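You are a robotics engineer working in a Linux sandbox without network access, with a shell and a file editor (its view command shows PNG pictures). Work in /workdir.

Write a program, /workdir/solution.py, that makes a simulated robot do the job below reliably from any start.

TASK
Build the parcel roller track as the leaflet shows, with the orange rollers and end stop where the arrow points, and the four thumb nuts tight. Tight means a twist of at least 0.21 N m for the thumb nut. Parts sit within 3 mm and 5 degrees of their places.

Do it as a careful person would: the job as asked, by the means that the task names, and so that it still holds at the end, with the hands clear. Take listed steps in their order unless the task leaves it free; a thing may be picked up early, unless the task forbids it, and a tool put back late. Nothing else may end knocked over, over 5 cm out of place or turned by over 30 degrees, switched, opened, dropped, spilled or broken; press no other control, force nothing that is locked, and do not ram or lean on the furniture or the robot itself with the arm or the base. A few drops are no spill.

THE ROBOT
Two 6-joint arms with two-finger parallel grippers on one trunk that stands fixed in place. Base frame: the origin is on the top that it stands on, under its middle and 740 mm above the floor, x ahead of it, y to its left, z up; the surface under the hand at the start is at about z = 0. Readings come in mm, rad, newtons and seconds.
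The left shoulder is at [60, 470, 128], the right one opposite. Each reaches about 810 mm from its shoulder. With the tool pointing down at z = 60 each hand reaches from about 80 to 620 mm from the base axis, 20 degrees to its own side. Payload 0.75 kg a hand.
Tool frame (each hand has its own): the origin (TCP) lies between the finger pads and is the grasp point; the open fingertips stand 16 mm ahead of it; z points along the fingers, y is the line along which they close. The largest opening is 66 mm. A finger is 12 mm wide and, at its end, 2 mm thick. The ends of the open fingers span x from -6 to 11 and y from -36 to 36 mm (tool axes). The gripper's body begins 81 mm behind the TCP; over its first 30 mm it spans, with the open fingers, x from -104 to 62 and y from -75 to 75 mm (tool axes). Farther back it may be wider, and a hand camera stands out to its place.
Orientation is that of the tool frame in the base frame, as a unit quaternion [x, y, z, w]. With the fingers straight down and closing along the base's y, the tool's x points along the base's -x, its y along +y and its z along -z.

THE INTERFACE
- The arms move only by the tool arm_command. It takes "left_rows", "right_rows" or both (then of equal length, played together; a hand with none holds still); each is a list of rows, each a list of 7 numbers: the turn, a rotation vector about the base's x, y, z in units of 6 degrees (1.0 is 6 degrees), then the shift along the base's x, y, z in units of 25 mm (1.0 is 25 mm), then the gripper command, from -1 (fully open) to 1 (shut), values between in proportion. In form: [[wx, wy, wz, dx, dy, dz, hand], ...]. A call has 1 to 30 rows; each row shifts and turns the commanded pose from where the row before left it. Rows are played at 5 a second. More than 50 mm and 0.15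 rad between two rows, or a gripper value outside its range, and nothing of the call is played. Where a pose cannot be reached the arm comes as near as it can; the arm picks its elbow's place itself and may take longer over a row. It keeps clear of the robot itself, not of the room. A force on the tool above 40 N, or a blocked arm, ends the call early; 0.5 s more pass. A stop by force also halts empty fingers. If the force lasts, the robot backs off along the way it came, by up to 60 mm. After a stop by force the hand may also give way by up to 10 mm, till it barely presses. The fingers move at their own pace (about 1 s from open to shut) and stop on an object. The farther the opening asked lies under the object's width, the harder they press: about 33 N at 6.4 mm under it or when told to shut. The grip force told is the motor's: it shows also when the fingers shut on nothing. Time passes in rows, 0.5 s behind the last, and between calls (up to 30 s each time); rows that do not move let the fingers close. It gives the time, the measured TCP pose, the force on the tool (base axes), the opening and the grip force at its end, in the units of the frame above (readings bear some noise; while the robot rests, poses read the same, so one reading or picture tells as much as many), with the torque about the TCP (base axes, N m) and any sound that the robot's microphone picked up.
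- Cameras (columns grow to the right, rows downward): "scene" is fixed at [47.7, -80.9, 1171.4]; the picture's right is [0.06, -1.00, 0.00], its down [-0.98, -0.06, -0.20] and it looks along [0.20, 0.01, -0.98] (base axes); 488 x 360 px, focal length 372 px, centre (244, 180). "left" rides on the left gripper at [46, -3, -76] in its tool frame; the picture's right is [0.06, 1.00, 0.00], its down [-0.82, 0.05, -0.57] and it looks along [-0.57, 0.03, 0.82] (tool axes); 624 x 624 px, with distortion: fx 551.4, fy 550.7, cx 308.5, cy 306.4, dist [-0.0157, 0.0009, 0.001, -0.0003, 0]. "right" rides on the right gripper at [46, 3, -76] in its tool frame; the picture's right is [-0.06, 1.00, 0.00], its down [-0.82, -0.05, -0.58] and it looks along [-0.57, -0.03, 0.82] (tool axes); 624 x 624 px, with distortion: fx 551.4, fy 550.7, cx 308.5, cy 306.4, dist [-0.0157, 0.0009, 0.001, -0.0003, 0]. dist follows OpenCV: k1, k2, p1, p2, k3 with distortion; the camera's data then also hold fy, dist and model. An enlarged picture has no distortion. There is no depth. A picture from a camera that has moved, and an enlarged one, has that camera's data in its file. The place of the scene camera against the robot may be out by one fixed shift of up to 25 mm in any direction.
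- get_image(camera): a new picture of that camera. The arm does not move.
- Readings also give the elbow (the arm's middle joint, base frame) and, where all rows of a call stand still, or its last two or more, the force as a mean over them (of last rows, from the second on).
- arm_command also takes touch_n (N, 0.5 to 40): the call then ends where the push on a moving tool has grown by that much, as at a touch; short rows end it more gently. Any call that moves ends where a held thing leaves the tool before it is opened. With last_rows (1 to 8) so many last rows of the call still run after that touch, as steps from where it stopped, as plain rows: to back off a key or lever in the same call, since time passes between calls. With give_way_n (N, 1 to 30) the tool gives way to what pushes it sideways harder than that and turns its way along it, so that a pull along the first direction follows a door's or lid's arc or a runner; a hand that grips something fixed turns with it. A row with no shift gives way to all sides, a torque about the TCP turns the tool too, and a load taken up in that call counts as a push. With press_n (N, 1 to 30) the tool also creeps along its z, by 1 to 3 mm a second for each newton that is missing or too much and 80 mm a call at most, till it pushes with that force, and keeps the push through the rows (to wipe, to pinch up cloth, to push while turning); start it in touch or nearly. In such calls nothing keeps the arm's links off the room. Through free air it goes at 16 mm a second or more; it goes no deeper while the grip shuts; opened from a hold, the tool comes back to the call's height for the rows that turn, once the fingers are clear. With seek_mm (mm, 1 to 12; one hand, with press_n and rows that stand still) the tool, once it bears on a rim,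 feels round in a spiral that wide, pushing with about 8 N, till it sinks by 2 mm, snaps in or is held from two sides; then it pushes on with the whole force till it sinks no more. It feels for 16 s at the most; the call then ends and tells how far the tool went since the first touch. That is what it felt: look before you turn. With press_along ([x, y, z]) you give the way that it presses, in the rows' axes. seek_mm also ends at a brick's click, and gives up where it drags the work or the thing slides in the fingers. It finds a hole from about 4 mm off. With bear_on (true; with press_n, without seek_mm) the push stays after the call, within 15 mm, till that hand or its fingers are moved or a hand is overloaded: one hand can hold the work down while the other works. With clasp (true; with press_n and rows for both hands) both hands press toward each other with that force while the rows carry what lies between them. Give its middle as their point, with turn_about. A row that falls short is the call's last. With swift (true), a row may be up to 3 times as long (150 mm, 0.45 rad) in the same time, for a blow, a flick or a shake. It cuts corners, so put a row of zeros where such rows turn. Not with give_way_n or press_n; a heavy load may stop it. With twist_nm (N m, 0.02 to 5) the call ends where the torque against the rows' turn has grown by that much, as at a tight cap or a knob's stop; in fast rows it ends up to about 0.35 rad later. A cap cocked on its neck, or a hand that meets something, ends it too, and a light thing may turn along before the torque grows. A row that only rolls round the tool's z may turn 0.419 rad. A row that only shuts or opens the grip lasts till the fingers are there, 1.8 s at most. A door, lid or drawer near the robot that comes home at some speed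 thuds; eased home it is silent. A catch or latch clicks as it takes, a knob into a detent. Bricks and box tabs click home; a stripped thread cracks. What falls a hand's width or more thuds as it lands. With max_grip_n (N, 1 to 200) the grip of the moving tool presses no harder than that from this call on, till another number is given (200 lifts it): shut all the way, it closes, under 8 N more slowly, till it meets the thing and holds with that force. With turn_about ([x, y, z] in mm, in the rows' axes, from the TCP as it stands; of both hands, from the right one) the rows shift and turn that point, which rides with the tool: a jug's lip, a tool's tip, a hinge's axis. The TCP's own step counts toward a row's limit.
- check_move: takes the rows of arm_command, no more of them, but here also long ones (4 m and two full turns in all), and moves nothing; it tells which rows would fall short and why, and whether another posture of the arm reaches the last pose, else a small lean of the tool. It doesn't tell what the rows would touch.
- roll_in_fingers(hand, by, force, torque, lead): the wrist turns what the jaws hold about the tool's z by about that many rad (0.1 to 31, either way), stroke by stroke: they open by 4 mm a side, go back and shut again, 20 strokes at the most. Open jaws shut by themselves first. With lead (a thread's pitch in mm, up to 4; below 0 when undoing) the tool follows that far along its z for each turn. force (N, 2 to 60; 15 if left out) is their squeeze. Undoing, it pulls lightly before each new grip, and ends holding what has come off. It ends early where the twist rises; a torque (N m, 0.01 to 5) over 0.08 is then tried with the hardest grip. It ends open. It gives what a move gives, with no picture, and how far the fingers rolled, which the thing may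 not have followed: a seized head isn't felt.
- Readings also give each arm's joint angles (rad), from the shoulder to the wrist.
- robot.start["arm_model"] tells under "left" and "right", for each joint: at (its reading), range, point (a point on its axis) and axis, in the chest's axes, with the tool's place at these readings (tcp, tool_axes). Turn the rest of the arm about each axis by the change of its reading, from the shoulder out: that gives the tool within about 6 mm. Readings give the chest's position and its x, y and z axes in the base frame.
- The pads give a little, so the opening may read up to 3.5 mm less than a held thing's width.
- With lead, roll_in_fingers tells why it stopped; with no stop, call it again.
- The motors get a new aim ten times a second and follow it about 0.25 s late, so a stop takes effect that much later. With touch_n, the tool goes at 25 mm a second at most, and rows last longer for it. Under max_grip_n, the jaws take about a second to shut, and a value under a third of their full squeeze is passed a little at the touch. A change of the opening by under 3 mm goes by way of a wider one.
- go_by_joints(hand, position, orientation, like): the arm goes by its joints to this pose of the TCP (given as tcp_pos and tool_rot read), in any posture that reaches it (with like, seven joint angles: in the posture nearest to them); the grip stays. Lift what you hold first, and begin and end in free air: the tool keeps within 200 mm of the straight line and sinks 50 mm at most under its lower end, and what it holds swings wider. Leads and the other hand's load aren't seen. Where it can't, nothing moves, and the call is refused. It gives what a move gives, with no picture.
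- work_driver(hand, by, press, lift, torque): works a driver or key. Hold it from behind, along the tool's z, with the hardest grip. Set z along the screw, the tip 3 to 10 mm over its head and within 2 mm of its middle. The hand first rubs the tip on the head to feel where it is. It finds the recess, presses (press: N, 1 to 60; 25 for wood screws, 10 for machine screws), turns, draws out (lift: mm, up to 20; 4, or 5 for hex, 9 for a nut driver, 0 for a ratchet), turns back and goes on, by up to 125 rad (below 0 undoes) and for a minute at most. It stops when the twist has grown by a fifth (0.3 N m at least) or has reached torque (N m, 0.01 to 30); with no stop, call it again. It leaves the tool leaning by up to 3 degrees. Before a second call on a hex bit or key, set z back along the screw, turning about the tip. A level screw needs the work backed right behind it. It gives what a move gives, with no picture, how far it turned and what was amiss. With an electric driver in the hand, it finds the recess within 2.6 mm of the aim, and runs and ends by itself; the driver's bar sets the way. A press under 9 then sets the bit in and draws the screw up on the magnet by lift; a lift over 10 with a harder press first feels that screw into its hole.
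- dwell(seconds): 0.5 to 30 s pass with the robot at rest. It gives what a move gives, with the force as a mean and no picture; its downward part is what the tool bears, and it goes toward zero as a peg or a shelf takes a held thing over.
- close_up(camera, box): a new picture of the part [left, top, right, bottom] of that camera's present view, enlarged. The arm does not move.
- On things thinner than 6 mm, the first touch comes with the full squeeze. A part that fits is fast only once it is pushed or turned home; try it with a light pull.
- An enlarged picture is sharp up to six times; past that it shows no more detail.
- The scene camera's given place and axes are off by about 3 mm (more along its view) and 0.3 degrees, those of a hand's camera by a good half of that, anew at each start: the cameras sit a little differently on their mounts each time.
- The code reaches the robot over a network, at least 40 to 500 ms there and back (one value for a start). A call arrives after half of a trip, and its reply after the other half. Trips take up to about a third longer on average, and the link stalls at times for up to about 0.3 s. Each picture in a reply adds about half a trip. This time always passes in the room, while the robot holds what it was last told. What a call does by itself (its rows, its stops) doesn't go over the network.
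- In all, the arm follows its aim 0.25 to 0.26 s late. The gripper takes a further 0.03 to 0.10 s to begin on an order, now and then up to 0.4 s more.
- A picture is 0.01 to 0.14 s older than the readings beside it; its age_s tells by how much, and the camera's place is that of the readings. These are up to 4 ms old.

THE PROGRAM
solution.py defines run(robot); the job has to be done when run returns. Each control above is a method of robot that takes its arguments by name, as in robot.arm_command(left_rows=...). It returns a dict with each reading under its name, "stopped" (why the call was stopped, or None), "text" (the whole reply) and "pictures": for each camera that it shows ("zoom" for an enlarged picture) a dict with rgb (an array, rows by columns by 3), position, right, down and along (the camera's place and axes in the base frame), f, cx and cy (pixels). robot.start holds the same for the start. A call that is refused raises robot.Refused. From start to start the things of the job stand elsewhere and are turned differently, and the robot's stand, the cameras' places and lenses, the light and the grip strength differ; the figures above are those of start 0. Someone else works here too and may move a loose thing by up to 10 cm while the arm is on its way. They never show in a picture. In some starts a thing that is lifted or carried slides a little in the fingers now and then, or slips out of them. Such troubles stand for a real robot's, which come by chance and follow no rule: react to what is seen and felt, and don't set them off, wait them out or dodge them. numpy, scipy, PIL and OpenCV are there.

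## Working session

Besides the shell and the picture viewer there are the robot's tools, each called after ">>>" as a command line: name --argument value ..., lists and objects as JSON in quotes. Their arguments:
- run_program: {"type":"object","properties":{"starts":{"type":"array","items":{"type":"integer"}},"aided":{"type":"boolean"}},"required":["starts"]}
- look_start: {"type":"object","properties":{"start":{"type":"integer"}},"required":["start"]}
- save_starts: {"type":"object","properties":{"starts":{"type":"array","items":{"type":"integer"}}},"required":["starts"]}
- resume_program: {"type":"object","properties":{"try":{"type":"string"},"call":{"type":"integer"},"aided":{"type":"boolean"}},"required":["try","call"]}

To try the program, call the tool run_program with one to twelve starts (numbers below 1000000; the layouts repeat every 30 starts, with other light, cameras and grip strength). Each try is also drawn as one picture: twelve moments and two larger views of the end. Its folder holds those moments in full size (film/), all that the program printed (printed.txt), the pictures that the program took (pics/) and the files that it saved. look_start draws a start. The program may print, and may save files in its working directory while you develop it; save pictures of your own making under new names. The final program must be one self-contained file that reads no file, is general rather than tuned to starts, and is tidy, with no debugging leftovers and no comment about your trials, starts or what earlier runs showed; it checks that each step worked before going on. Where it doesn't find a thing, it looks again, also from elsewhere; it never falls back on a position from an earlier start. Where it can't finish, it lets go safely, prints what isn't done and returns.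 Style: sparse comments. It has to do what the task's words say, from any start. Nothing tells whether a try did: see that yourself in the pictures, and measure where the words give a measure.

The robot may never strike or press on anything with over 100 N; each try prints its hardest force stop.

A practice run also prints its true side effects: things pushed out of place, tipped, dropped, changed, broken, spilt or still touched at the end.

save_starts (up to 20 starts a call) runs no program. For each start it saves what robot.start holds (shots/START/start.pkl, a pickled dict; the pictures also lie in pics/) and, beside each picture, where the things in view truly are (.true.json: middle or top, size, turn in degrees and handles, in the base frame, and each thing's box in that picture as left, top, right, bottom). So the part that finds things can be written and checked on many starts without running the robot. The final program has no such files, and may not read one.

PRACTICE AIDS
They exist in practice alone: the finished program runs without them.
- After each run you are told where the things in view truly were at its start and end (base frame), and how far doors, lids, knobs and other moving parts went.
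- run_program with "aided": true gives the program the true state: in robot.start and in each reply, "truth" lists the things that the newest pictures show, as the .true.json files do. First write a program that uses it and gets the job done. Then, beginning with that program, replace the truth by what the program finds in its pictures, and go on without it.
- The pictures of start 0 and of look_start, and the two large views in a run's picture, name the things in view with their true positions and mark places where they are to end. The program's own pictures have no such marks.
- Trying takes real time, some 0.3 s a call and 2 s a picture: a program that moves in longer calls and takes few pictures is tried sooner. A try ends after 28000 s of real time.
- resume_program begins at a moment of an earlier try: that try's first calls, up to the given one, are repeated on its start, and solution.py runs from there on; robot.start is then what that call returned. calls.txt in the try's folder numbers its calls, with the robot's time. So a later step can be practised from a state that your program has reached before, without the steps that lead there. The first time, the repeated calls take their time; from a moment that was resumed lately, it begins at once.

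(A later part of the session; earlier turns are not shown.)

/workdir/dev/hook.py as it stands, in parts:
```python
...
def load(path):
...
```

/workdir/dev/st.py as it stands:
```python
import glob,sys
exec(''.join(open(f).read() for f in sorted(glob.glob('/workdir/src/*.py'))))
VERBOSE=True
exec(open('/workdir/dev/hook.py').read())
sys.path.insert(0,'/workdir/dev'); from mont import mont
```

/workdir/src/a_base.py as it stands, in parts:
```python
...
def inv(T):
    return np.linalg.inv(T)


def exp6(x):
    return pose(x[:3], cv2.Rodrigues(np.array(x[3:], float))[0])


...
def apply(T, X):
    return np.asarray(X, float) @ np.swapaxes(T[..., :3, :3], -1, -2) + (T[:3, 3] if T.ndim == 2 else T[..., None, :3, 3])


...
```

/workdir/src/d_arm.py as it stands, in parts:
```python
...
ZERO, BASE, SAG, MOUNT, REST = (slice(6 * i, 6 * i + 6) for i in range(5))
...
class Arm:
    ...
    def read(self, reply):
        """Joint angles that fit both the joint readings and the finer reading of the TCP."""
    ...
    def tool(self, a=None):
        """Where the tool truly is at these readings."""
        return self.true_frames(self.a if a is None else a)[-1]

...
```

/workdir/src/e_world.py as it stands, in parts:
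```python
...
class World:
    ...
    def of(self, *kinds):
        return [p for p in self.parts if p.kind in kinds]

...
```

View /workdir/view/a.png

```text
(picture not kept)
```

```bash
cd /workdir; cat > dev/t8.py <<'E'
exec(open('dev/st.py').read())
J,n=load('runs/020_start0/state_0560_spacer.pkl'); w=J.world; arm=w.arms['right']
L=pickle.load(open('runs/020_start0/moves.pkl','rb')); a=[l for l in L if l[0]==557][0][4]
sp=[p for p in w.of('spacer') if p.lost][0]; print(sp.T[:3,3], 'in tool: bottom, top', apply(inv(arm.tool(a))@sp.T,[[0,0,0],[0,0,12]]), a)
print('mount', arm.mount@exp6(arm.x[MOUNT]), arm.x[MOUNT], arm.x[REST])
print(J.move.grasp, J.move.spin)
for arm in J.arms: print(arm.x[ZERO]*57.3, arm.x[BASE], arm.x[SAG]*1e3, arm.x[MOUNT])
E
python3 dev/t8.py; grep -E "slid" runs/020_start0/printed.txt | grep -vE "v[0-9]+ . sh.*xx" | awk '{print}' | cut -c1-140 | sed 's/bed([^)]*)//' | awk 'NR%3==1' | cut -c1-100
```

```text
[356.91  64.37  -0.05] in tool: bottom, top [[-1.4  -0.17 19.14]
 [-5.54 -0.15  7.87]] [ 0.98  0.8   1.06  0.29  0.99 -0.64]
mount [[ -0.06  -0.81  -0.58  43.62]
 [  1.    -0.05  -0.03   2.44]
 [ -0.    -0.58   0.82 -72.78]
 [  0.     0.     0.     1.  ]] [ 0.69  0.34  3.41 -0.    0.    0.  ] [-0.13 -0.18  0.03  0.   -0.    0.  ]
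[[-0.94  0.    0.34 -7.82]
 [ 0.    1.    0.    0.  ]
 [-0.34  0.   -0.94 18.73]
 [ 0.    0.    0.    1.  ]] [[ 0. -1.  0.  0.]
 [ 1.  0.  0.  0.]
 [ 0.  0.  1.  0.]
 [ 0.  0.  0.  1.]]
[ 0.57 -0.24  0.15 -2.02  0.01  0.47] [ 0.17 -1.24  0.19 -0.    0.    0.  ] [ 0.    0.04 -0.7   0.81 -0.42  0.  ] [ 0.48 -0.1  -1.54  0.    0.    0.  ]
[ 0.92  0.31  0.26 -3.1   0.07 -1.78] [-0.07  1.18 -0.92 -0.01 -0.01  0.  ] [ 0.   -0.12 -0.84 -3.62 -3.07  0.  ] [ 0.69  0.34  3.41 -0.    0.    0.  ]
   v55 r sh0.80  rail 306:0.80 slid[-0.73 -0.85 -1.39  0.39 -0.   -0.12] sd[0.42 0.33 0.28 0.43 0.13
   v74 r sh0.74  rail 266:0.86 slid[-0.91 -0.77 -1.4   0.59  0.37 -0.15] sd[0.82 0.3  0.29 0.47 0.13
   v78 l sh0.77  rail 282:0.59 slid[-0.97 -0.74 -1.54  0.42  0.4  -0.13] sd[0.34 0.19 0.17 0.24 0.06
   v115 l sh0.63  rail 319:0.60 slid[-1.21  0.43 -0.39 -0.41  0.01  0.25] sd[0.49 0.39 0.32 0.44 0.1
   v133 l sh0.67  rail 314:0.67 slid[-1.25  0.48 -0.28 -0.2   0.19  0.12] sd[0.55 0.29 0.33 0.43 0.1
   v168 l sh0.81  steel 119:0.78 slid[-1.98  0.52  0.36  0.07  0.36  0.13] sd[0.5  0.26 0.44 0.07 0.
   v174 r sh0.83  steel 98:0.78 slid[-0.13  0.88 -1.09  0.07  0.26 -0.04] sd[0.2  0.2  0.19 0.06 0.1
   v200 l sh0.82  steel 138:0.84 slid[ 0.36  0.48 -0.23  0.18 -1.38  0.41] sd[0.74 0.45 0.44 0.07 0.
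   v214 l sh0.75  steel 138:0.89 slid[ 0.06  0.57  0.74  0.18 -0.06  0.21] sd[0.55 0.18 0.35 0.07 0.
   v243 r sh0.64  steel 117:0.89 slid[-0.53 -0.92 -4.04  0.06  3.43 -0.23] sd[0.6  0.22 0.38 0.07 0.
   v245 l sh0.51  steel 128:0.59 slid[ 1.11 -0.98 -5.03  0.06  3.79 -0.33] sd[0.18 0.16 0.16 0.07 0.
   v261 r sh0.71  steel 116:0.88 slid[ 0.29 -0.91 -4.89  0.05  3.22 -0.31] sd[0.66 0.19 0.4  0.07 0.
   v289 r sh0.77  steel 119:0.91 slid[-0.6  -0.91 -1.07 -0.07  1.7  -0.19] sd[0.5  0.17 0.31 0.07 0.
   v293 l sh0.47  steel 118:0.03 slid[ 0.46 -0.93 -1.43 -0.07  2.48 -0.2 ] sd[0.54 0.17 0.3  0.07 0.
   v317 l sh0.85  steel 121:0.97 slid[-0.03  0.45  1.08 -0.1  -0.08 -0.19] sd[0.64 0.65 0.38 0.06 0.
   v333 l sh0.74  steel 138:0.86 slid[ 0.64  0.47  0.87 -0.1   0.38 -0.21] sd[0.61 0.16 0.33 0.06 0.
   v337 r sh0.66  steel 123:0.41 slid[ 0.95  0.45  0.47 -0.1   0.06 -0.18] sd[0.24 0.16 0.16 0.06 0.
   v367 l sh0.49  orange 130:0.00 slid[ 0.73 -0.91 -0.03 -0.24 -0.06  0.11] sd[0.48 0.17 0.29 0.06 0
   v395 l sh0.76  orange 136:0.89 slid[-0.09  0.62  1.04  0.02 -0.25  0.21] sd[0.6  0.56 0.37 0.06 0
   v415 l sh0.81  orange 137:0.91 slid[0.56 0.59 0.99 0.02 0.45 0.08] sd[0.65 0.16 0.33 0.06 0.45 0.
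   v424 r sh0.65  orange 123:0.35 slid[-0.38  0.57  1.32  0.02 -0.08  0.05] sd[0.6  0.16 0.32 0.06 0
   v451 r sh0.48  bar 237:0.69 slid[-0.54  0.61  1.02  0.13 -0.22 -0.18] sd[0.34 0.17 0.24 0.28 0.09
   v481 r sh0.81  bar 128:1.00 slid[ 0.3  -0.83 -0.37  0.5   0.27  0.21] sd[1.52 0.67 0.41 1.39 0.32
   v502 r sh0.76  bar 152:0.93 slid[-0.62 -0.92 -0.59  0.08 -0.09  0.03] sd[1.6  0.41 0.38 1.37 0.32
   v530 l sh0.76  stop 130:0.79 slid[ 0.93  0.45 -0.33 -0.49 -0.1  -0.25] sd[0.45 0.24 0.42 0.53 0.1
   v534 r sh0.72  stop 173:0.88 slid[ 0.83  0.47 -0.22 -0.3  -0.03 -0.25] sd[0.16 0.19 0.16 0.3  0.1
   v584 r sh0.45  spacer 92:0.68 slid[ 1.14  0.86  0.5  -0.25  0.35 -0.1 ] sd[0.29 0.17 0.21 0.6  0.
   v629 r sh0.64  spacer 67:0.86 slid[-0.   -0.96  0.69  0.52 -0.72 -0.12] sd[0.9  1.55 0.48 0.88 0.
   v647 r sh0.67  spacer 69:0.71 slid[ 0.06 -1.    0.72  0.32 -1.14 -0.12] sd[0.38 0.27 0.54 1.05 0.
   v673 l sh0.69  nut 73:0.48 slid[ 1.25  0.14  0.66 -0.53 -0.15 -0.01] sd[0.47 0.3  0.55 1.23 1.09 
```

```bash
cd /workdir; wc -l src/*.py dev/*.py dev/*.sh; cat src/a_base.py src/b_shapes.py
```

```text
    92 src/a_base.py
   184 src/b_shapes.py
   187 src/c_view.py
   128 src/d_arm.py
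   268 src/e_world.py
   142 src/f_find.py
   199 src/g_plan.py
   163 src/h_rig.py
   333 src/i_job.py
    54 dev/e1.py
    32 dev/ex.py
    52 dev/f1.py
    17 dev/f2.py
    17 dev/g0.py
    12 dev/g1.py
    16 dev/g2.py
    43 dev/g3.py
    12 dev/g4.py
    82 dev/hook.py
    54 dev/k0.py
    11 dev/lib.py
    10 dev/m1.py
    11 dev/m2.py
    12 dev/m3.py
    12 dev/m4.py
    10 dev/m5.py
     7 dev/m6.py
     8 dev/m7.py
    25 dev/mont.py
    12 dev/s1.py
    11 dev/s2.py
    22 dev/s3.py
    16 dev/s4.py
     6 dev/show.py
     5 dev/st.py
    13 dev/t1.py
    36 dev/t2.py
    15 dev/t3.py
    10 dev/t4.py
     6 dev/t5.py
    29 dev/t6.py
    19 dev/t7.py
     7 dev/t8.py
   214 dev/v0.py
    25 dev/x1.py
    13 dev/x2.py
    10 dev/x3.py
    11 dev/x4.py
    23 dev/x5.py
     7 dev/x6.py
     7 dev/mk.sh
  2710 total
"""Builds the parcel roller track. Lengths are in mm, angles in rad."""
import os

os.environ.setdefault('OPENBLAS_NUM_THREADS', '1')

import cv2
import numpy as np
from scipy.linalg import block_diag
from scipy.optimize import linear_sum_assignment
from scipy.spatial import ConvexHull
from scipy.spatial.transform import Rotation

cv2.setNumThreads(1)
PI = np.pi
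DEG = PI / 180


# ---------------------------------------------------------------- poses

def pose(p=(0, 0, 0), R=None):
    T = np.eye(4)
    T[:3, 3] = p
    if R is not None:
        T[:3, :3] = R
    return T


def turn(axis, angle):
    """Rotation about x, y or z, or a stack of them."""
    i, j = {'x': (1, 2), 'y': (2, 0), 'z': (0, 1)}[axis]
    T = np.tile(np.eye(4), np.shape(angle) + (1, 1))
    T[..., i, i] = T[..., j, j] = np.cos(angle)
    T[..., j, i] = np.sin(angle)
    T[..., i, j] = -np.sin(angle)
    return T


def shift(x=0., y=0., z=0.):
    return pose((x, y, z))


def flat(x, y, z, yaw):
    return shift(x, y, z) @ turn('z', yaw)


def inv(T):
    return np.linalg.inv(T)


def exp6(x):
    return pose(x[:3], cv2.Rodrigues(np.array(x[3:], float))[0])


def log6(T):
    return np.r_[T[:3, 3], Rotation.from_matrix(T[:3, :3]).as_rotvec()]


def apply(T, X):
    return np.asarray(X, float) @ np.swapaxes(T[..., :3, :3], -1, -2) + (T[:3, 3] if T.ndim == 2 else T[..., None, :3, 3])


def adjoint(T):
    """Maps a small motion in the frame T to the same motion about the base's origin."""
    R, A = T[:3, :3], np.zeros((6, 6))
    A[:3, :3] = A[3:, 3:] = R
    A[:3, 3:] = np.cross(T[:3, 3], R.T).T
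    return A


def norm(v):
    return np.linalg.norm(v, axis=-1)


def unit(v):
    return v / np.maximum(norm(v), 1e-12)[..., None]


def wrap(a):
    return (a + PI) % (2 * PI) - PI


def yaw_of(T):
    return np.arctan2(T[1, 0], T[0, 0])


def between(A, B, t):
    """Poses on the straight way from A to B."""
    d = log6(inv(A) @ B)
    return np.array([A @ exp6(d * k) for k in t])


DOWN = turn('y', PI)


# ---------------------------------------------------------------- the kit

TABLE, GREY, RED, BLUE, YELLOW, BLACK, STEEL, ORANGE, WOOD, BRASS, ROBOT, HOLE = range(12)
CORNER, ROD, DECAL = range(3)
STUD_X, STUD_Y, STUD_TOP = 142., 60., 78.
NOTCHES = 36. * np.arange(-3, 4)
RACK_HEIGHT = 23.6
AXES = {'x': np.eye(3)[[1, 2, 0]], 'y': np.array([[1., 0, 0], [0, 0, 1], [0, -1, 0]]), 'z': np.eye(3)}


def circle(r, centre=(0, 0), n=32):
    a = np.arange(n) * 2 * PI / n
    return r * np.c_[np.cos(a), np.sin(a)] + centre


def rect(x0, x1, y0, y1):
    return np.array([[x0, y0], [x1, y0], [x1, y1], [x0, y1]], float)


def prism(poly, lo, hi, axis='z'):
    return np.array([[*p, z] for p in poly for z in (lo, hi)]) @ AXES[axis]


class Shape:
    """Convex solids, which hide and block, and the edges that a camera sees."""

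    def __init__(self, creases=True):
        self.solids, self.edges, self.boxes, self.rounding, self.creases = [], [], [], [], creases

    def solid(self, points, material, axis='z', radius=0.):
        planes = np.unique(ConvexHull(points).equations.round(5), axis=0)
        self.solids.append((planes[:, :3], -planes[:, 3], material))
        self.boxes.append([np.min(points, 0), np.max(points, 0)])
        self.rounding.append((AXES[axis], radius))
        return self

    def edge(self, a, b, n1, n2, material, kind, radius=0.):
        self.edges.append(np.r_[a, b, n1, n2, material, kind, radius])

    def outline(self, poly, lo, hi, material, radius, axis='z', sides=True, bottom=True):
        M = AXES[axis]
        d = unit(np.roll(poly, -1, 0) - poly)
        n = np.c_[d[:, 1], -d[:, 0], 0 * d[:, 0]] @ M
        for i, (a, b) in enumerate(zip(poly, np.roll(poly, -1, 0))):
            for z, face in [(hi, M[2])] + [(lo, -M[2])] * bottom:
                self.edge(np.r_[a, z] @ M, np.r_[b, z] @ M, n[i], face, material, CORNER, radius)
            if sides and d[i - 1, 0] * d[i, 1] > d[i - 1, 1] * d[i, 0]:
                self.edge(np.r_[a, lo] @ M, np.r_[a, hi] @ M, n[i - 1], n[i], material, CORNER, radius)
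        return self

    def box(self, x, y, height, material, radius, bottom=True):
        poly = rect(-x, x, -y, y)
        return self.solid(prism(poly, 0, height), material).outline(poly, 0, height, material, radius, bottom=bottom)

    def rod(self, r, lo, hi, material, radius, centre=(0, 0), axis='z'):
        M = AXES[axis]
        self.solid(prism(circle(1.02 * r, centre, 12), lo, hi, axis), material, axis, r)
        for a, b in (lo, hi), (hi, lo):
            self.edge(np.r_[centre, a] @ M, np.r_[centre, b] @ M, M[0], M[1], material, ROD, r)
        return self if radius is None else self.outline(circle(r, centre), lo, hi, material, radius, axis, sides=False)

    def stud(self, centre):
        rim = np.c_[circle(3, centre, 24), np.full(24, STUD_TOP)]
        for a, b in zip(rim, np.roll(rim, -1, 0)):
            self.edge(a, b, unit(np.cross(unit(b - a), [0, 0, 1]) + [0, 0, 1]), [0, 0, 1], STEEL, CORNER)
        return self.rod(4, 10, STUD_TOP - 1, STEEL, None, centre).solid(prism(circle(3.1, centre, 8), 70, STUD_TOP), STEEL)

    def decal(self, poly, z, material, up=1):
        for a, b in zip(poly, np.roll(poly, -1, 0)):
            d = unit(b - a)
            self.edge(np.r_[a, z], np.r_[b, z], [0, 0, up], [d[1], -d[0], 0], material, DECAL)
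        return self

    def holes(self, r, xs, top):
        for x in xs:
            self.decal(circle(r, (x, 0)), top, HOLE).decal(circle(r, (x, 0)), 0, HOLE, -1)
        return self

    def done(self):
        self.boxes = np.array(self.boxes)
        self.lo, self.hi = self.boxes[:, 0].min(0), self.boxes[:, 1].max(0)
        self.middle, self.size = (self.lo + self.hi) / 2, norm(self.hi - self.lo) / 2
        if self.edges:
            E = np.array(self.edges)
            length = norm(E[:, 3:6] - E[:, :3])
            n = np.maximum(1, length.round()).astype(int)
            t = np.concatenate([(np.arange(k) + .5) / k for k in n])[:, None]
            self.E, self.step = np.repeat(E, n, 0), np.repeat(length / n, n)
            self.X = self.E[:, :3] * (1 - t) + self.E[:, 3:6] * t
            self.tangent = unit(self.E[:, 3:6] - self.E[:, :3])
            self.rank = np.arange(len(t)) * 0.6180339887 % 1
            self.skin = self.X[self.rank < self.step / 12]
        return self

    def contour(self, k, eye):
        """The edge points k seen from eye: place, outward direction, whether shown, whether an inner crease."""
        E, X = self.E[k], self.X[k]
        n1, n2, kind, r = E[:, 6:9], E[:, 9:12], E[:, 13:14], E[:, 14:]
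        v = unit(eye - X)
        f1, f2 = (n1 * v).sum(1, keepdims=True), (n2 * v).sum(1, keepdims=True)
        crease = (kind == CORNER) & (f1 > 0) & (f2 > 0)
        out = unit(np.cross(self.tangent[k], v))
        side = (out * np.where(crease, n1 - n2, np.where(kind == DECAL, n2, n1 + n2))).sum(1, keepdims=True)
        out = np.where((side < 0) & (kind != ROD), -out, out)
        shown = (kind == ROD) | (f1 > .15 * (kind == DECAL)) | (kind == CORNER) & (f2 > 0)
        X = X - (kind == CORNER) * r * (n1 + n2) / (1 + (n1 * n2).sum(1, keepdims=True))
        shown &= ~crease | self.creases
        return X + r * np.where(crease, unit(n1 + n2), out), out, shown[:, 0], crease[:, 0]


def bed_shape():
    arrow = np.array([[-108.3, -10], [52.7, -10], [52.7, -29.7], [113.1, 0], [52.7, 29.7], [52.7, 10], [-108.3, 10]])
    s = Shape().box(160, 75, 10, GREY, .9, bottom=False).decal(arrow, 10.35, RED)
    s.solid(prism(arrow[[0, 1, 5, 6]], 1, 10.35), RED).solid(prism(arrow[2:5], 1, 10.35), RED)
    for centre in rect(-STUD_X, STUD_X, -STUD_Y, STUD_Y):
        s.stud(centre)
    return s.done()


def rail_shape():
    w, c, floor = 3.5, 1.5, 19.7
    poly = [(-156, 0), (156, 0), (156, 30)]
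    for x in NOTCHES[::-1]:
        poly += [(x + w + c, 30), (x + w, 30 - c), (x + w, floor), (x - w, floor), (x - w, 30 - c), (x - w - c, 30)]
    s = Shape().outline(np.array(poly + [(-156, 30)], float), -9, 9, BLUE, .55, 'y')
    s.solid(prism(rect(-156, 156, -9, 9), 0, floor), BLUE)
    for a, b in zip(np.r_[-156, NOTCHES + w], np.r_[NOTCHES - w, 156]):
        tooth = [(a, floor), (b, floor), (b, 30 - c), (b - c * (b < 156), 30), (a + c * (a > -156), 30), (a, 30 - c)]
        s.solid(prism(tooth, -9, 9, 'y'), BLUE)
    return s.holes(4.75, (-STUD_X, STUD_X), 30).done()


def roller_shape(material):
    s = Shape().rod(10, -46.2, 46.2, material, .5, axis='x').rod(9, -49.1, 49.1, BLACK, .3, axis='x')
    return s.rod(3, -66, 66, STEEL, .4, axis='x').done()


def block(x0, x1, y0, y1, z0, z1, material=ROBOT, shape=None):
    return (shape or Shape()).solid(prism(rect(x0, x1, y0, y1), z0, z1), material)


SHAPES = {
    'bed': bed_shape(),
    'rail': rail_shape(),
    'steel': roller_shape(STEEL),
    'orange': roller_shape(ORANGE),
    'bar': Shape().box(156, 8, 16, YELLOW, .5).holes(4.75, (-STUD_X, STUD_X), 16).done(),
    'stop': Shape().box(74, 9, 12, RED, .5).box(30, 13, 24, BLACK, 3, bottom=False).holes(4.75, (-STUD_Y, STUD_Y), 12).done(),
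    'spacer': Shape().rod(9.5, 0, 12, BLACK, .4).holes(4.65, [0], 12).done(),
    'nut': block(-7, 7, -7, 7, 0, 5, BRASS, Shape(creases=False)).rod(13.75, 4.7, 15, BRASS, .6).holes(4.3, [0], 15).done(),
}
COUNT = {'bed': 1, 'rail': 2, 'bar': 2, 'stop': 1, 'orange': 2, 'steel': 5, 'nut': 4, 'spacer': 2}
GOALS = {
    'rail': [shift(0, y, 10) for y in (-STUD_Y, STUD_Y)],
    'steel': [flat(x, 0, 32.7, PI / 2) for x in NOTCHES[:5]],
    'orange': [flat(x, 0, 32.7, PI / 2) for x in NOTCHES[5:]],
    'bar': [shift(0, y, 40) for y in (-STUD_Y, STUD_Y)],
    'stop': [flat(STUD_X, 0, 56, PI / 2)],
    'spacer': [shift(-STUD_X, y, 56) for y in (-STUD_Y, STUD_Y)],
    'nut': [shift(x, y, 68) for x, y in rect(-STUD_X, STUD_X, -STUD_Y, STUD_Y)],
}
ROLLERS, ROUND = ('steel', 'orange'), ('spacer', 'nut')
RACK = block(-66, 66, -29, 29, 0, 6, WOOD)
RACK = block(52, 62, -29, 29, 0, 27, WOOD, block(-62, -52, -29, 29, 0, 27, WOOD, RACK)).done()
MAST = block(-33, 33, -33, 33, 0, 700, shape=block(-48, 48, -48, 48, 0, 50)).done()
FOOT = Shape().rod(112, 0, 40, ROBOT, None).rod(62, 0, 175, ROBOT, None).done()
LEAFLET = block(0, 150, -216, 216, 0, 320).done()

# A finger's cross-sections in the tool frame: z, x from, x to, inner y, outer y.
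FINGER = np.array([[16, -3, 8, 0, 2], [-36, -22, 24, 3.8, 23.5], [-54, -29, 29, 5.3, 26.5], [-81, -21, 21, 7, 26.5]])
PALM = block(-30, 30, -77, 77, -125, -81, shape=block(-40, 40, -40, 40, -245, -125))
PALM = block(-128, -30, -26, 26, -142, -84, shape=block(30, 62, -12, 12, -92, -66, shape=PALM)).done()
LINK = block(-36, 36, -36, 36, 0, 300, shape=block(-60, 60, -50, 50, -55, 55)).done()


def finger_shape(side, grow=1.2):
    points = [[x, side * y, z + grow] for z, x0, x1, y0, y1 in FINGER
              for x in (x0 - grow, x1 + grow) for y in (y0 - grow / 2, y1 + grow)]
    return Shape().solid(np.array(points), ROBOT).done()


FINGERS = {side: finger_shape(side) for side in (-1, 1)}
```

```bash
cd /workdir; cat src/c_view.py src/d_arm.py
```

```text
# ---------------------------------------------------------------- pictures

# For each material, the ranges of log(red/green), log(blue/green) and brightness, with the table as white.
LOOK = np.float32([
    [-.12, .16, -.22, .12, .40, 1.5],
    [-.20, .08, -.08, .20, .12, .72],
    [.60, 1.5, -.30, .20, .15, 1.1],
    [-.95, -.25, .35, 1.0, .08, .95],
    [.03, .36, -1.5, -.55, .20, 1.3],
    [-.20, .20, -.20, .20, .00, .36],
    [-.25, .30, -.45, .25, .22, 2.2],
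    [.50, 1.1, -1.3, -.45, .20, 1.2],
    [.12, .42, -.58, -.22, .18, 1.1],
    [.15, .55, -1.5, -.55, .18, 1.3],
    [-.20, .20, -.20, .20, .00, .45],
    [-2., 2.0, -2.0, 2.0, .00, 2.0]])


def traits(colour):
    q = np.log(np.maximum(colour, 0) + np.float32(.04))
    return q[..., 0] - q[..., 1], q[..., 2] - q[..., 1], (colour[..., 0] + colour[..., 1] + colour[..., 2]) / 3


def likeness(seen, material, give=(.12, .12, .1)):
    B = LOOK[material]
    return np.exp(-.5 * sum((np.maximum(np.maximum(B[..., 2 * i] - t, t - B[..., 2 * i + 1]), 0) / give[i]) ** 2
                            for i, t in enumerate(seen)))


def cast(eye, rays, bodies):
    """Depth, material and body that each ray meets first."""
    depth = eye[2] / np.maximum(-rays[:, 2], 1e-6)
    material, who = np.zeros(len(rays), int), np.full(len(rays), -1)
    ahead = unit(rays)
    for i, (shape, T) in enumerate(bodies):
        c = apply(T, shape.middle) - eye
        k = np.flatnonzero(ahead @ c >= np.sqrt(c @ c - shape.size ** 2)) if norm(c) > shape.size else np.arange(len(rays))
        o, d = (eye - T[:3, 3]) @ T[:3, :3], rays[k] @ T[:3, :3] + 1e-9
        t0, t1 = (shape.lo - o) / d, (shape.hi - o) / d
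        inside = np.maximum(np.minimum(t0, t1).max(1), 0) < np.maximum(t0, t1).min(1)
        k, d = k[inside], d[inside]
        for normals, offsets, m in shape.solids if len(k) else ():
            slope = normals @ d.T + 1e-12
            t = (offsets - normals @ o)[:, None] / slope
            near, far = np.where(slope < 0, t, 0).max(0), np.where(slope > 0, t, 1e9).min(0)
            hit = (near > 0) & (near < far) & (near < depth[k])
            depth[k[hit]], material[k[hit]], who[k[hit]] = near[hit], m, i
    return depth, material, who


class View:
    def __init__(self, camera, picture):
        self.camera, self.rgb = camera, np.asarray(picture['rgb'], np.uint8)
        self.size = np.array(self.rgb.shape[1::-1])
        self.f = np.array([picture['f'], picture.get('fy') or picture['f']], float)
        self.c = np.array([picture['cx'], picture['cy']]) - .5
        self.k = np.zeros(5) if picture.get('dist') is None else np.array(picture['dist'], float)
        U, _, V = np.linalg.svd(np.c_[picture['right'], picture['down'], picture['along']])
        self.given = pose(picture['position'], U @ V)

    def pixels(self, Xc):
        x = Xc[..., :2] / np.maximum(Xc[..., 2:], 1e-3)
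        r2, p = np.minimum((x * x).sum(-1, keepdims=True), 4), self.k[[3, 2]]
        return (x * (1 + r2 * (self.k[0] + r2 * self.k[1]) + 2 * (x @ p)[..., None]) + r2 * p) * self.f + self.c

    def rays(self, u):
        x = np.c_[(u - self.c) / self.f, np.ones(len(u))]
        for _ in range(2):
            x[:, :2] += (u - self.pixels(x)) / self.f
        return x

    def within(self, u, margin=4):
        return ((u >= margin) & (u <= self.size - 1 - margin)).all(-1)

    def balance(self, Tc, bodies, white):
        """Scales the colours so that the table is white; gives the table's colour."""
        u = np.stack(np.meshgrid(*[np.linspace(3, n - 4, 36).astype(int) for n in self.size]), -1).reshape(-1, 2)
        rays = self.rays(u) @ Tc[:3, :3].T
        depth, _, who = cast(Tc[:3, 3], rays, bodies)
        X = Tc[:3, 3] + rays * depth[:, None]
        colour = self.rgb[u[:, 1], u[:, 0]] + 1.
        tinted = colour / (white if white is not None else colour.mean())
        plain = (who < 0) & (abs(X[:, 0] - 280) < 280) & (abs(X[:, 1]) < 560) & (colour.min(1) > 12)
        plain &= np.ptp(tinted, axis=1) < (.35 if white is None else .18) * tinted.mean(1)
        if white is not None:
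            plain &= tinted.mean(1) > .68
        if plain.sum() > 60 or white is None:
            colour = colour[plain if plain.any() else ...]
            level = colour.sum(1)
            white = np.median(colour[(level >= np.percentile(level, 55)) & (level <= np.percentile(level, 92))], 0)
        self.image = (self.rgb / white).astype(np.float32)
        return white

    def samples(self, Tc, bodies, wanted, gap=7):
        """Points on those edges of the wanted bodies that this picture should show."""
        found = [np.zeros((0, 12))]
        for i in wanted:
            shape, T = bodies[i]
            M = inv(Tc) @ T
            centre = apply(M, shape.middle)
            reach = shape.size * self.f[0] / max(centre[2] - shape.size, 1)
            if centre[2] < -shape.size or centre[2] > shape.size and not self.within(self.pixels(centre), -1.5 * reach):
                continue
            spacing = np.clip(shape.size * self.f[0] / max(centre[2], 20) / 8, 2, gap)
            k = np.flatnonzero(shape.rank < self.f[0] / np.maximum(apply(M, shape.X)[:, 2], 20) * shape.step / spacing)
            X, out, shown, crease = shape.contour(k, inv(M)[:3, 3])
            Xc = apply(M, X)
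            u = self.pixels(Xc)
            along = 10 * (self.pixels(apply(M, X + .1 * shape.tangent[k])) - u)
            n = unit(along[:, ::-1] * [1, -1])
            n *= np.sign(((self.pixels(apply(M, X + .1 * out)) - u) * n).sum(1, keepdims=True))
            keep = shown & (Xc[:, 2] > 20) & self.within(u) & (shape.rank[k] < norm(along) * shape.step[k] / spacing)
            found.append(np.c_[np.full(len(k), i), X, u, n, Xc[:, 2], crease, shape.E[k, 12:14]][keep])
        A = np.vstack(found)
        body, u, n, z, material, kind = A[:, 0], A[:, 4:6], A[:, 6:8], A[:, 8], A[:, 10], A[:, 11]
        off = n * np.maximum(2.5, .6 * self.f[0] / z)[:, None]
        depth, met, who = (a.reshape(3, -1) for a in
                           cast(Tc[:3, 3], self.rays(np.vstack([u - off, u + off, u])) @ Tc[:3, :3].T, bodies))
        keep = (who[0] == body) & ((met[0] == material) | (kind == DECAL)) & ((met[1] == material) == (A[:, 9] > 0))
        keep &= (depth[2] > z - np.where(kind == ROD, 12, 4)) & ((depth[1] > z - 3) | (who[1] == body))
        S = dict(body=body.astype(int), X=A[:, 1:4], u=u, n=n, z=z, inner=material.astype(int), outer=met[1])
        return {name: a[keep] for name, a in S.items()}

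    def match(self, S, u, reach):
        """Looks across each sample for its edge, up to reach pixels from u; gives the offsets and how well they fit."""
        R = int(np.ceil(reach.max()))
        k = np.arange(-R - 3, R + 4, dtype=np.float32)
        u, n = np.float32(u), np.float32(S['n'])
        P = sum(cv2.remap(self.image, u[:, :1] + n[:, :1] * k + a * n[:, 1:], u[:, 1:] + n[:, 1:] * k - a * n[:, :1],
                          cv2.INTER_LINEAR, borderMode=cv2.BORDER_REPLICATE) for a in (-1.2, 0, 1.2)) / 3
        slope = np.sqrt(((P[:, 2:] - P[:, :-2]) ** 2).sum(2)) / 2
        before, g, after = slope[:, 1:-3], slope[:, 2:-2], slope[:, 3:-1]
        i, j = np.nonzero((g >= before) & (g > after) & (g > .012) & (abs(k[3:-3]) <= reach[:, None] + .5))
        inner, outer, beyond = S['inner'][i], S['outer'][i], traits(P[i, j + 6])
        fits = likeness(beyond, outer)
        distinct = (inner != outer) & (inner != STEEL) & (inner != HOLE) & (outer != STEEL)
        fits = np.where(distinct, np.maximum(fits, .3) * (1.05 - likeness(beyond, inner) * (1 - fits)),
                        np.maximum(fits, .3 * (inner == STEEL)))
        fits *= likeness(traits(P[i, j]), inner) * g[i, j] / (g[i, j] + .04)
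        score = np.zeros(g.shape)
        score[i, j] = fits * np.exp(-.6 * (k[3:-3][j] / reach[i]) ** 2)
        i, j = np.arange(len(g)), score.argmax(1)
        a, b, c = before[i, j], g[i, j], after[i, j]
        return j - R + np.clip(.5 * (a - c) / np.minimum(a - 2 * b + c, -1e-6), -.5, .5), score[i, j] * (score[i, j] > .08)

    def best_shift(self, sets, reach):
        """Of several sets of samples, the one that a shift of up to reach pixels lays best on the picture."""
        step = int(np.clip(reach // 16, 2, 6))
        R = int(reach // step) + 1
        small = traits(cv2.resize(self.image, None, fx=1 / step, fy=1 / step, interpolation=cv2.INTER_AREA))
        maps = [np.pad(likeness(small, m), R + 4, constant_values=.3) for m in range(HOLE)]
        best = (-1, 0, np.zeros(2))
        for index, S in enumerate(sets):
            k = np.flatnonzero((S['inner'] != S['outer']) & (S['inner'] != HOLE))
            k = k[::len(k) // 300 + 1]
            a, b = ((S['u'][k] + s * (step + 1) * S['n'][k] + .5) // step + 4 for s in (-1, 1))
            total = np.zeros((2 * R + 1,) * 2)
            for (x, y), (p, q), m in zip(a.astype(int), b.astype(int), S['inner'][k]):
                total += maps[m][y:y + 2 * R + 1, x:x + 2 * R + 1] * (1 - maps[m][q:q + 2 * R + 1, p:p + 2 * R + 1])
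            total /= len(k) + 10
            if total.max() > best[0]:
                best = (total.max(), index, (np.array(np.unravel_index(total.argmax(), total.shape))[::-1] - R) * step)
        return best

    def from_above(self, Tc, xs, ys, z):
        """The picture laid on the level plane at height z, and where it covers that plane."""
        M = inv(Tc).astype(np.float32)
        Xc = np.float32(xs)[:, None, None] * M[:3, 0] + np.float32(ys)[None, :, None] * M[:3, 1] + (z * M[:3, 2] + M[:3, 3])
        u = self.pixels(Xc).astype(np.float32)
        return cv2.remap(self.image, u, None, cv2.INTER_LINEAR), self.within(u, 1) & (Xc[..., 2] > 30)


def stitch(whole, tiles):
    """One large picture from enlarged parts of a fixed camera's view."""
    views = [View('scene', t) for t in tiles]
    f = views[0].f[0]
    corners = np.array([[(-v.c * f / v.f), ((v.size - v.c) * f / v.f)] for v in views])
    centre, size = -corners[:, 0].min(0), np.ptp(corners.reshape(-1, 2), axis=0).astype(int)
    rgb = np.zeros((size[1], size[0], 3), np.uint8)
    for v in [View('scene', whole)] + views:
        s = f / v.f[0]
        M = np.c_[s * np.eye(2), centre - s * v.c]
        cover = cv2.warpAffine(np.full(v.rgb.shape[:2], 255, np.uint8), M, tuple(size)) == 255
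        rgb[cover] = cv2.warpAffine(v.rgb, M, tuple(size), flags=cv2.INTER_CUBIC, borderMode=cv2.BORDER_REPLICATE)[cover]
    return View('scene', dict(whole, rgb=rgb, f=f, fy=f, dist=None, cx=centre[0] + .5, cy=centre[1] + .5))


# ---------------------------------------------------------------- the arms

JOINTS = [0, 1, 3, 4, 5, 6]
# What is learnt about an arm, in groups of six: its joints' zeros, its foot, its sag, its camera's mount, and the rest.
ZERO, BASE, SAG, MOUNT, REST = (slice(6 * i, 6 * i + 6) for i in range(5))
ARM_DOUBT = np.r_[.03, .02, .025, .06, .05, .05, 2, 2, 2, .005, .005, .005, 0, .0006, .003, .008, .008, 0,
                  1.5, 1.5, 1.5, .004, .004, .004, .3, .3, .3, .001, .001, .001]
WEIGHTS = np.array([1., .9, .9]) * 9.81e-3


def finger_points():
    z = 16 - np.array([0, 3, 7, 11, 16, 22, 29, 37, 46, 56, 70, 85])
    x0, x1, y0, y1 = (np.interp(-z, -FINGER[:, 0], FINGER[:, i]) for i in range(1, 5))
    rim = [np.c_[x0 + (x1 - x0) * t, y, z] for y, n in ((y0, 3), (y1, 5)) for t in np.linspace(0, 1, n)]
    return np.vstack(rim)


FINGER_POINTS = finger_points()
PALM_BALLS = np.array([[0, y, -108, 35] for y in (-56, -19, 19, 56)] + [
    [-55, 0, -113, 35], [-96, 0, -113, 37], [46, 0, -80, 19], [0, 0, -155, 48], [0, 0, -205, 50]], float)


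class Arm:
    def __init__(self, name, start):
        self.name, self.side = name, 1 if name == 'left' else -1
        model = start['arm_model'][name]
        point = np.array(model['point'], float)
        self.shoulder = point[1] + np.round(start['chest position'])
        self.lengths = norm(point[3] - point[1]), norm(point[5] - point[3]), norm(model['tcp'] - point[5])
        self.bend = model['at'][3] - np.arccos(unit(point[3] - point[1]) @ unit(point[5] - point[3]))
        self.sign = np.where([1, 0, 0, 1, 0, 1], np.round(model['axis'][0][2]), 1)
        self.limits = np.array(model['range'])[JOINTS].T + [[.06], [-.06]]
        self.limits[0, [2, 3, 4]] = self.bend + .48, -1.6, .3
        self.limits[1, 3] = 1.6
        self.x = np.zeros(30)
        self.read(start)
        self.mount = inv(self.frames(self.a)[-1]) @ View(name, start['pictures'][name]).given
        self.squeeze, self.held, self.last_seen = -1., None, self.a
        self.resume()

    def resume(self):
        """Counts further commands from where the arm is now."""
        self.command, self.bias = self.frames(self.a)[-1], np.zeros(6)

    def read(self, reply):
        """Joint angles that fit both the joint readings and the finer reading of the TCP."""
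        a = np.array(reply[self.name + '_joint angles'])[JOINTS] * self.sign
        F = self.frames(a)
        T = pose(reply[self.name + '_tcp_pos'], Rotation.from_quat(reply[self.name + '_tool_rot']).as_matrix())
        w = 1 / np.array([.1, .1, .1, .001, .001, .001])
        J = inv(adjoint(F[-1])) @ self.twists(F) * w[:, None]
        self.a = a + np.linalg.solve(J.T @ J + np.eye(6) / .0007 ** 2, J.T @ (w * log6(inv(F[-1]) @ T)))
        self.width = reply[self.name + '_grip_width']
        self.force = np.array(reply[self.name + '_force'])

    def frames(self, a):
        """The frames after the six joints, and the tool's, as the robot reckons them."""
        a = np.moveaxis(np.asarray(a), -1, 0)
        steps = [turn('y', a[1] + self.bend), shift(z=self.lengths[0]) @ turn('y', a[2] - self.bend),
                 shift(z=self.lengths[1]) @ turn('z', a[3]), turn('y', a[4]), turn('z', a[5]), shift(z=self.lengths[2])]
        F = [pose(self.shoulder) @ turn('z', a[0])]
        for step in steps:
            F.append(F[-1] @ step)
        return F

    def twists(self, F):
        axes = np.array([T[:3, i] for T, i in zip(F, (2, 1, 1, 2, 1, 2))])
        return np.c_[np.cross([T[:3, 3] for T in F[:6]], axes), axes].T

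    def angles(self, T):
        upper, fore, hand = self.lengths
        w = T[..., :3, 3] - hand * T[..., :3, 2] - self.shoulder
        swing = np.arctan2(w[..., 1], w[..., 0])
        elbow = np.arccos(np.clip(((w * w).sum(-1) - upper ** 2 - fore ** 2) / (2 * upper * fore), -1, np.cos(.36)))
        lean = np.arctan2(norm(w[..., :2]), w[..., 2]) - np.arctan2(fore * np.sin(elbow), upper + fore * np.cos(elbow))
        M = turn('y', -lean - elbow) @ turn('z', -swing) @ T
        return np.stack([swing, lean - self.bend, elbow + self.bend, np.arctan2(M[..., 1, 2], M[..., 0, 2]),
                         np.arccos(np.clip(M[..., 2, 2], -1, 1)), np.arctan2(M[..., 2, 1], -M[..., 2, 0])], -1)

    def loads(self, a):
        """Roughly, gravity's torque on each joint."""
        F = self.frames(a)
        p = [T[..., :3, 3] for T in F]
        masses = np.stack([(p[1] + p[2]) / 2, (p[2] + p[3]) / 2, .6 * p[3] + .4 * p[6]], -2)
        torque = []
        for i, (axis, first) in enumerate(zip((2, 1, 1, 2, 1, 2), (0, 0, 1, 2, 2, 2))):
            r = WEIGHTS[first:] @ (masses[..., first:, :] - p[i][..., None, :])
            torque.append(r[..., 0] * F[i][..., 1, axis] - r[..., 1] * F[i][..., 0, axis])
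        return np.stack(torque, -1)

    def base(self):
        return pose(self.shoulder) @ exp6(self.x[BASE]) @ pose(-self.shoulder)

    def true_frames(self, a):
        B = self.base()
        F = [B @ T for T in self.frames(a + self.x[ZERO] + self.x[SAG] * self.loads(a))]
        return F[:-1] + [F[-1] @ exp6(self.x[REST])]

    def tool(self, a=None):
        """Where the tool truly is at these readings."""
        return self.true_frames(self.a if a is None else a)[-1]

    def solve(self, T):
        """The readings at which the tool is truly at T."""
        a = self.angles(inv(self.base()) @ T @ inv(exp6(self.x[REST]))) - self.x[ZERO]
        return a - self.x[SAG] * self.loads(a)

    def aside(self, swing, radius, height):
        """A posture with the hand high up, swung out to the arm's own side."""
        return self.angles(pose(self.shoulder * [1, 1, 0]) @ turn('z', self.side * swing) @ shift(radius, 0, height) @ DOWN)

    def room(self, a):
        """How far the joints are from their limits."""
        return np.minimum(a - self.limits[0], self.limits[1] - a).min(-1)

    def bodies(self, a=None):
        F = self.true_frames(self.a if a is None else a)
        fingers = [(FINGERS[s], F[6] @ shift(y=s * self.width / 2)) for s in FINGERS]
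        return fingers + [(PALM, F[6]), (LINK, F[1]), (LINK, F[2]), (FOOT, pose(self.shoulder * [1, 1, 0]))]

    def balls(self, a):
        """Centres and radii of balls that cover the arm down to the palm."""
        F = self.true_frames(a)
        along = np.outer([0, 75, 150, 225], [0, 0, 1])
        centres = np.concatenate([apply(F[6], PALM_BALLS[:, :3]), apply(F[2], along), apply(F[1], along[3:])], -2)
        return centres, np.r_[PALM_BALLS[:, 3], 66, 46, 46, 46, 46]
```

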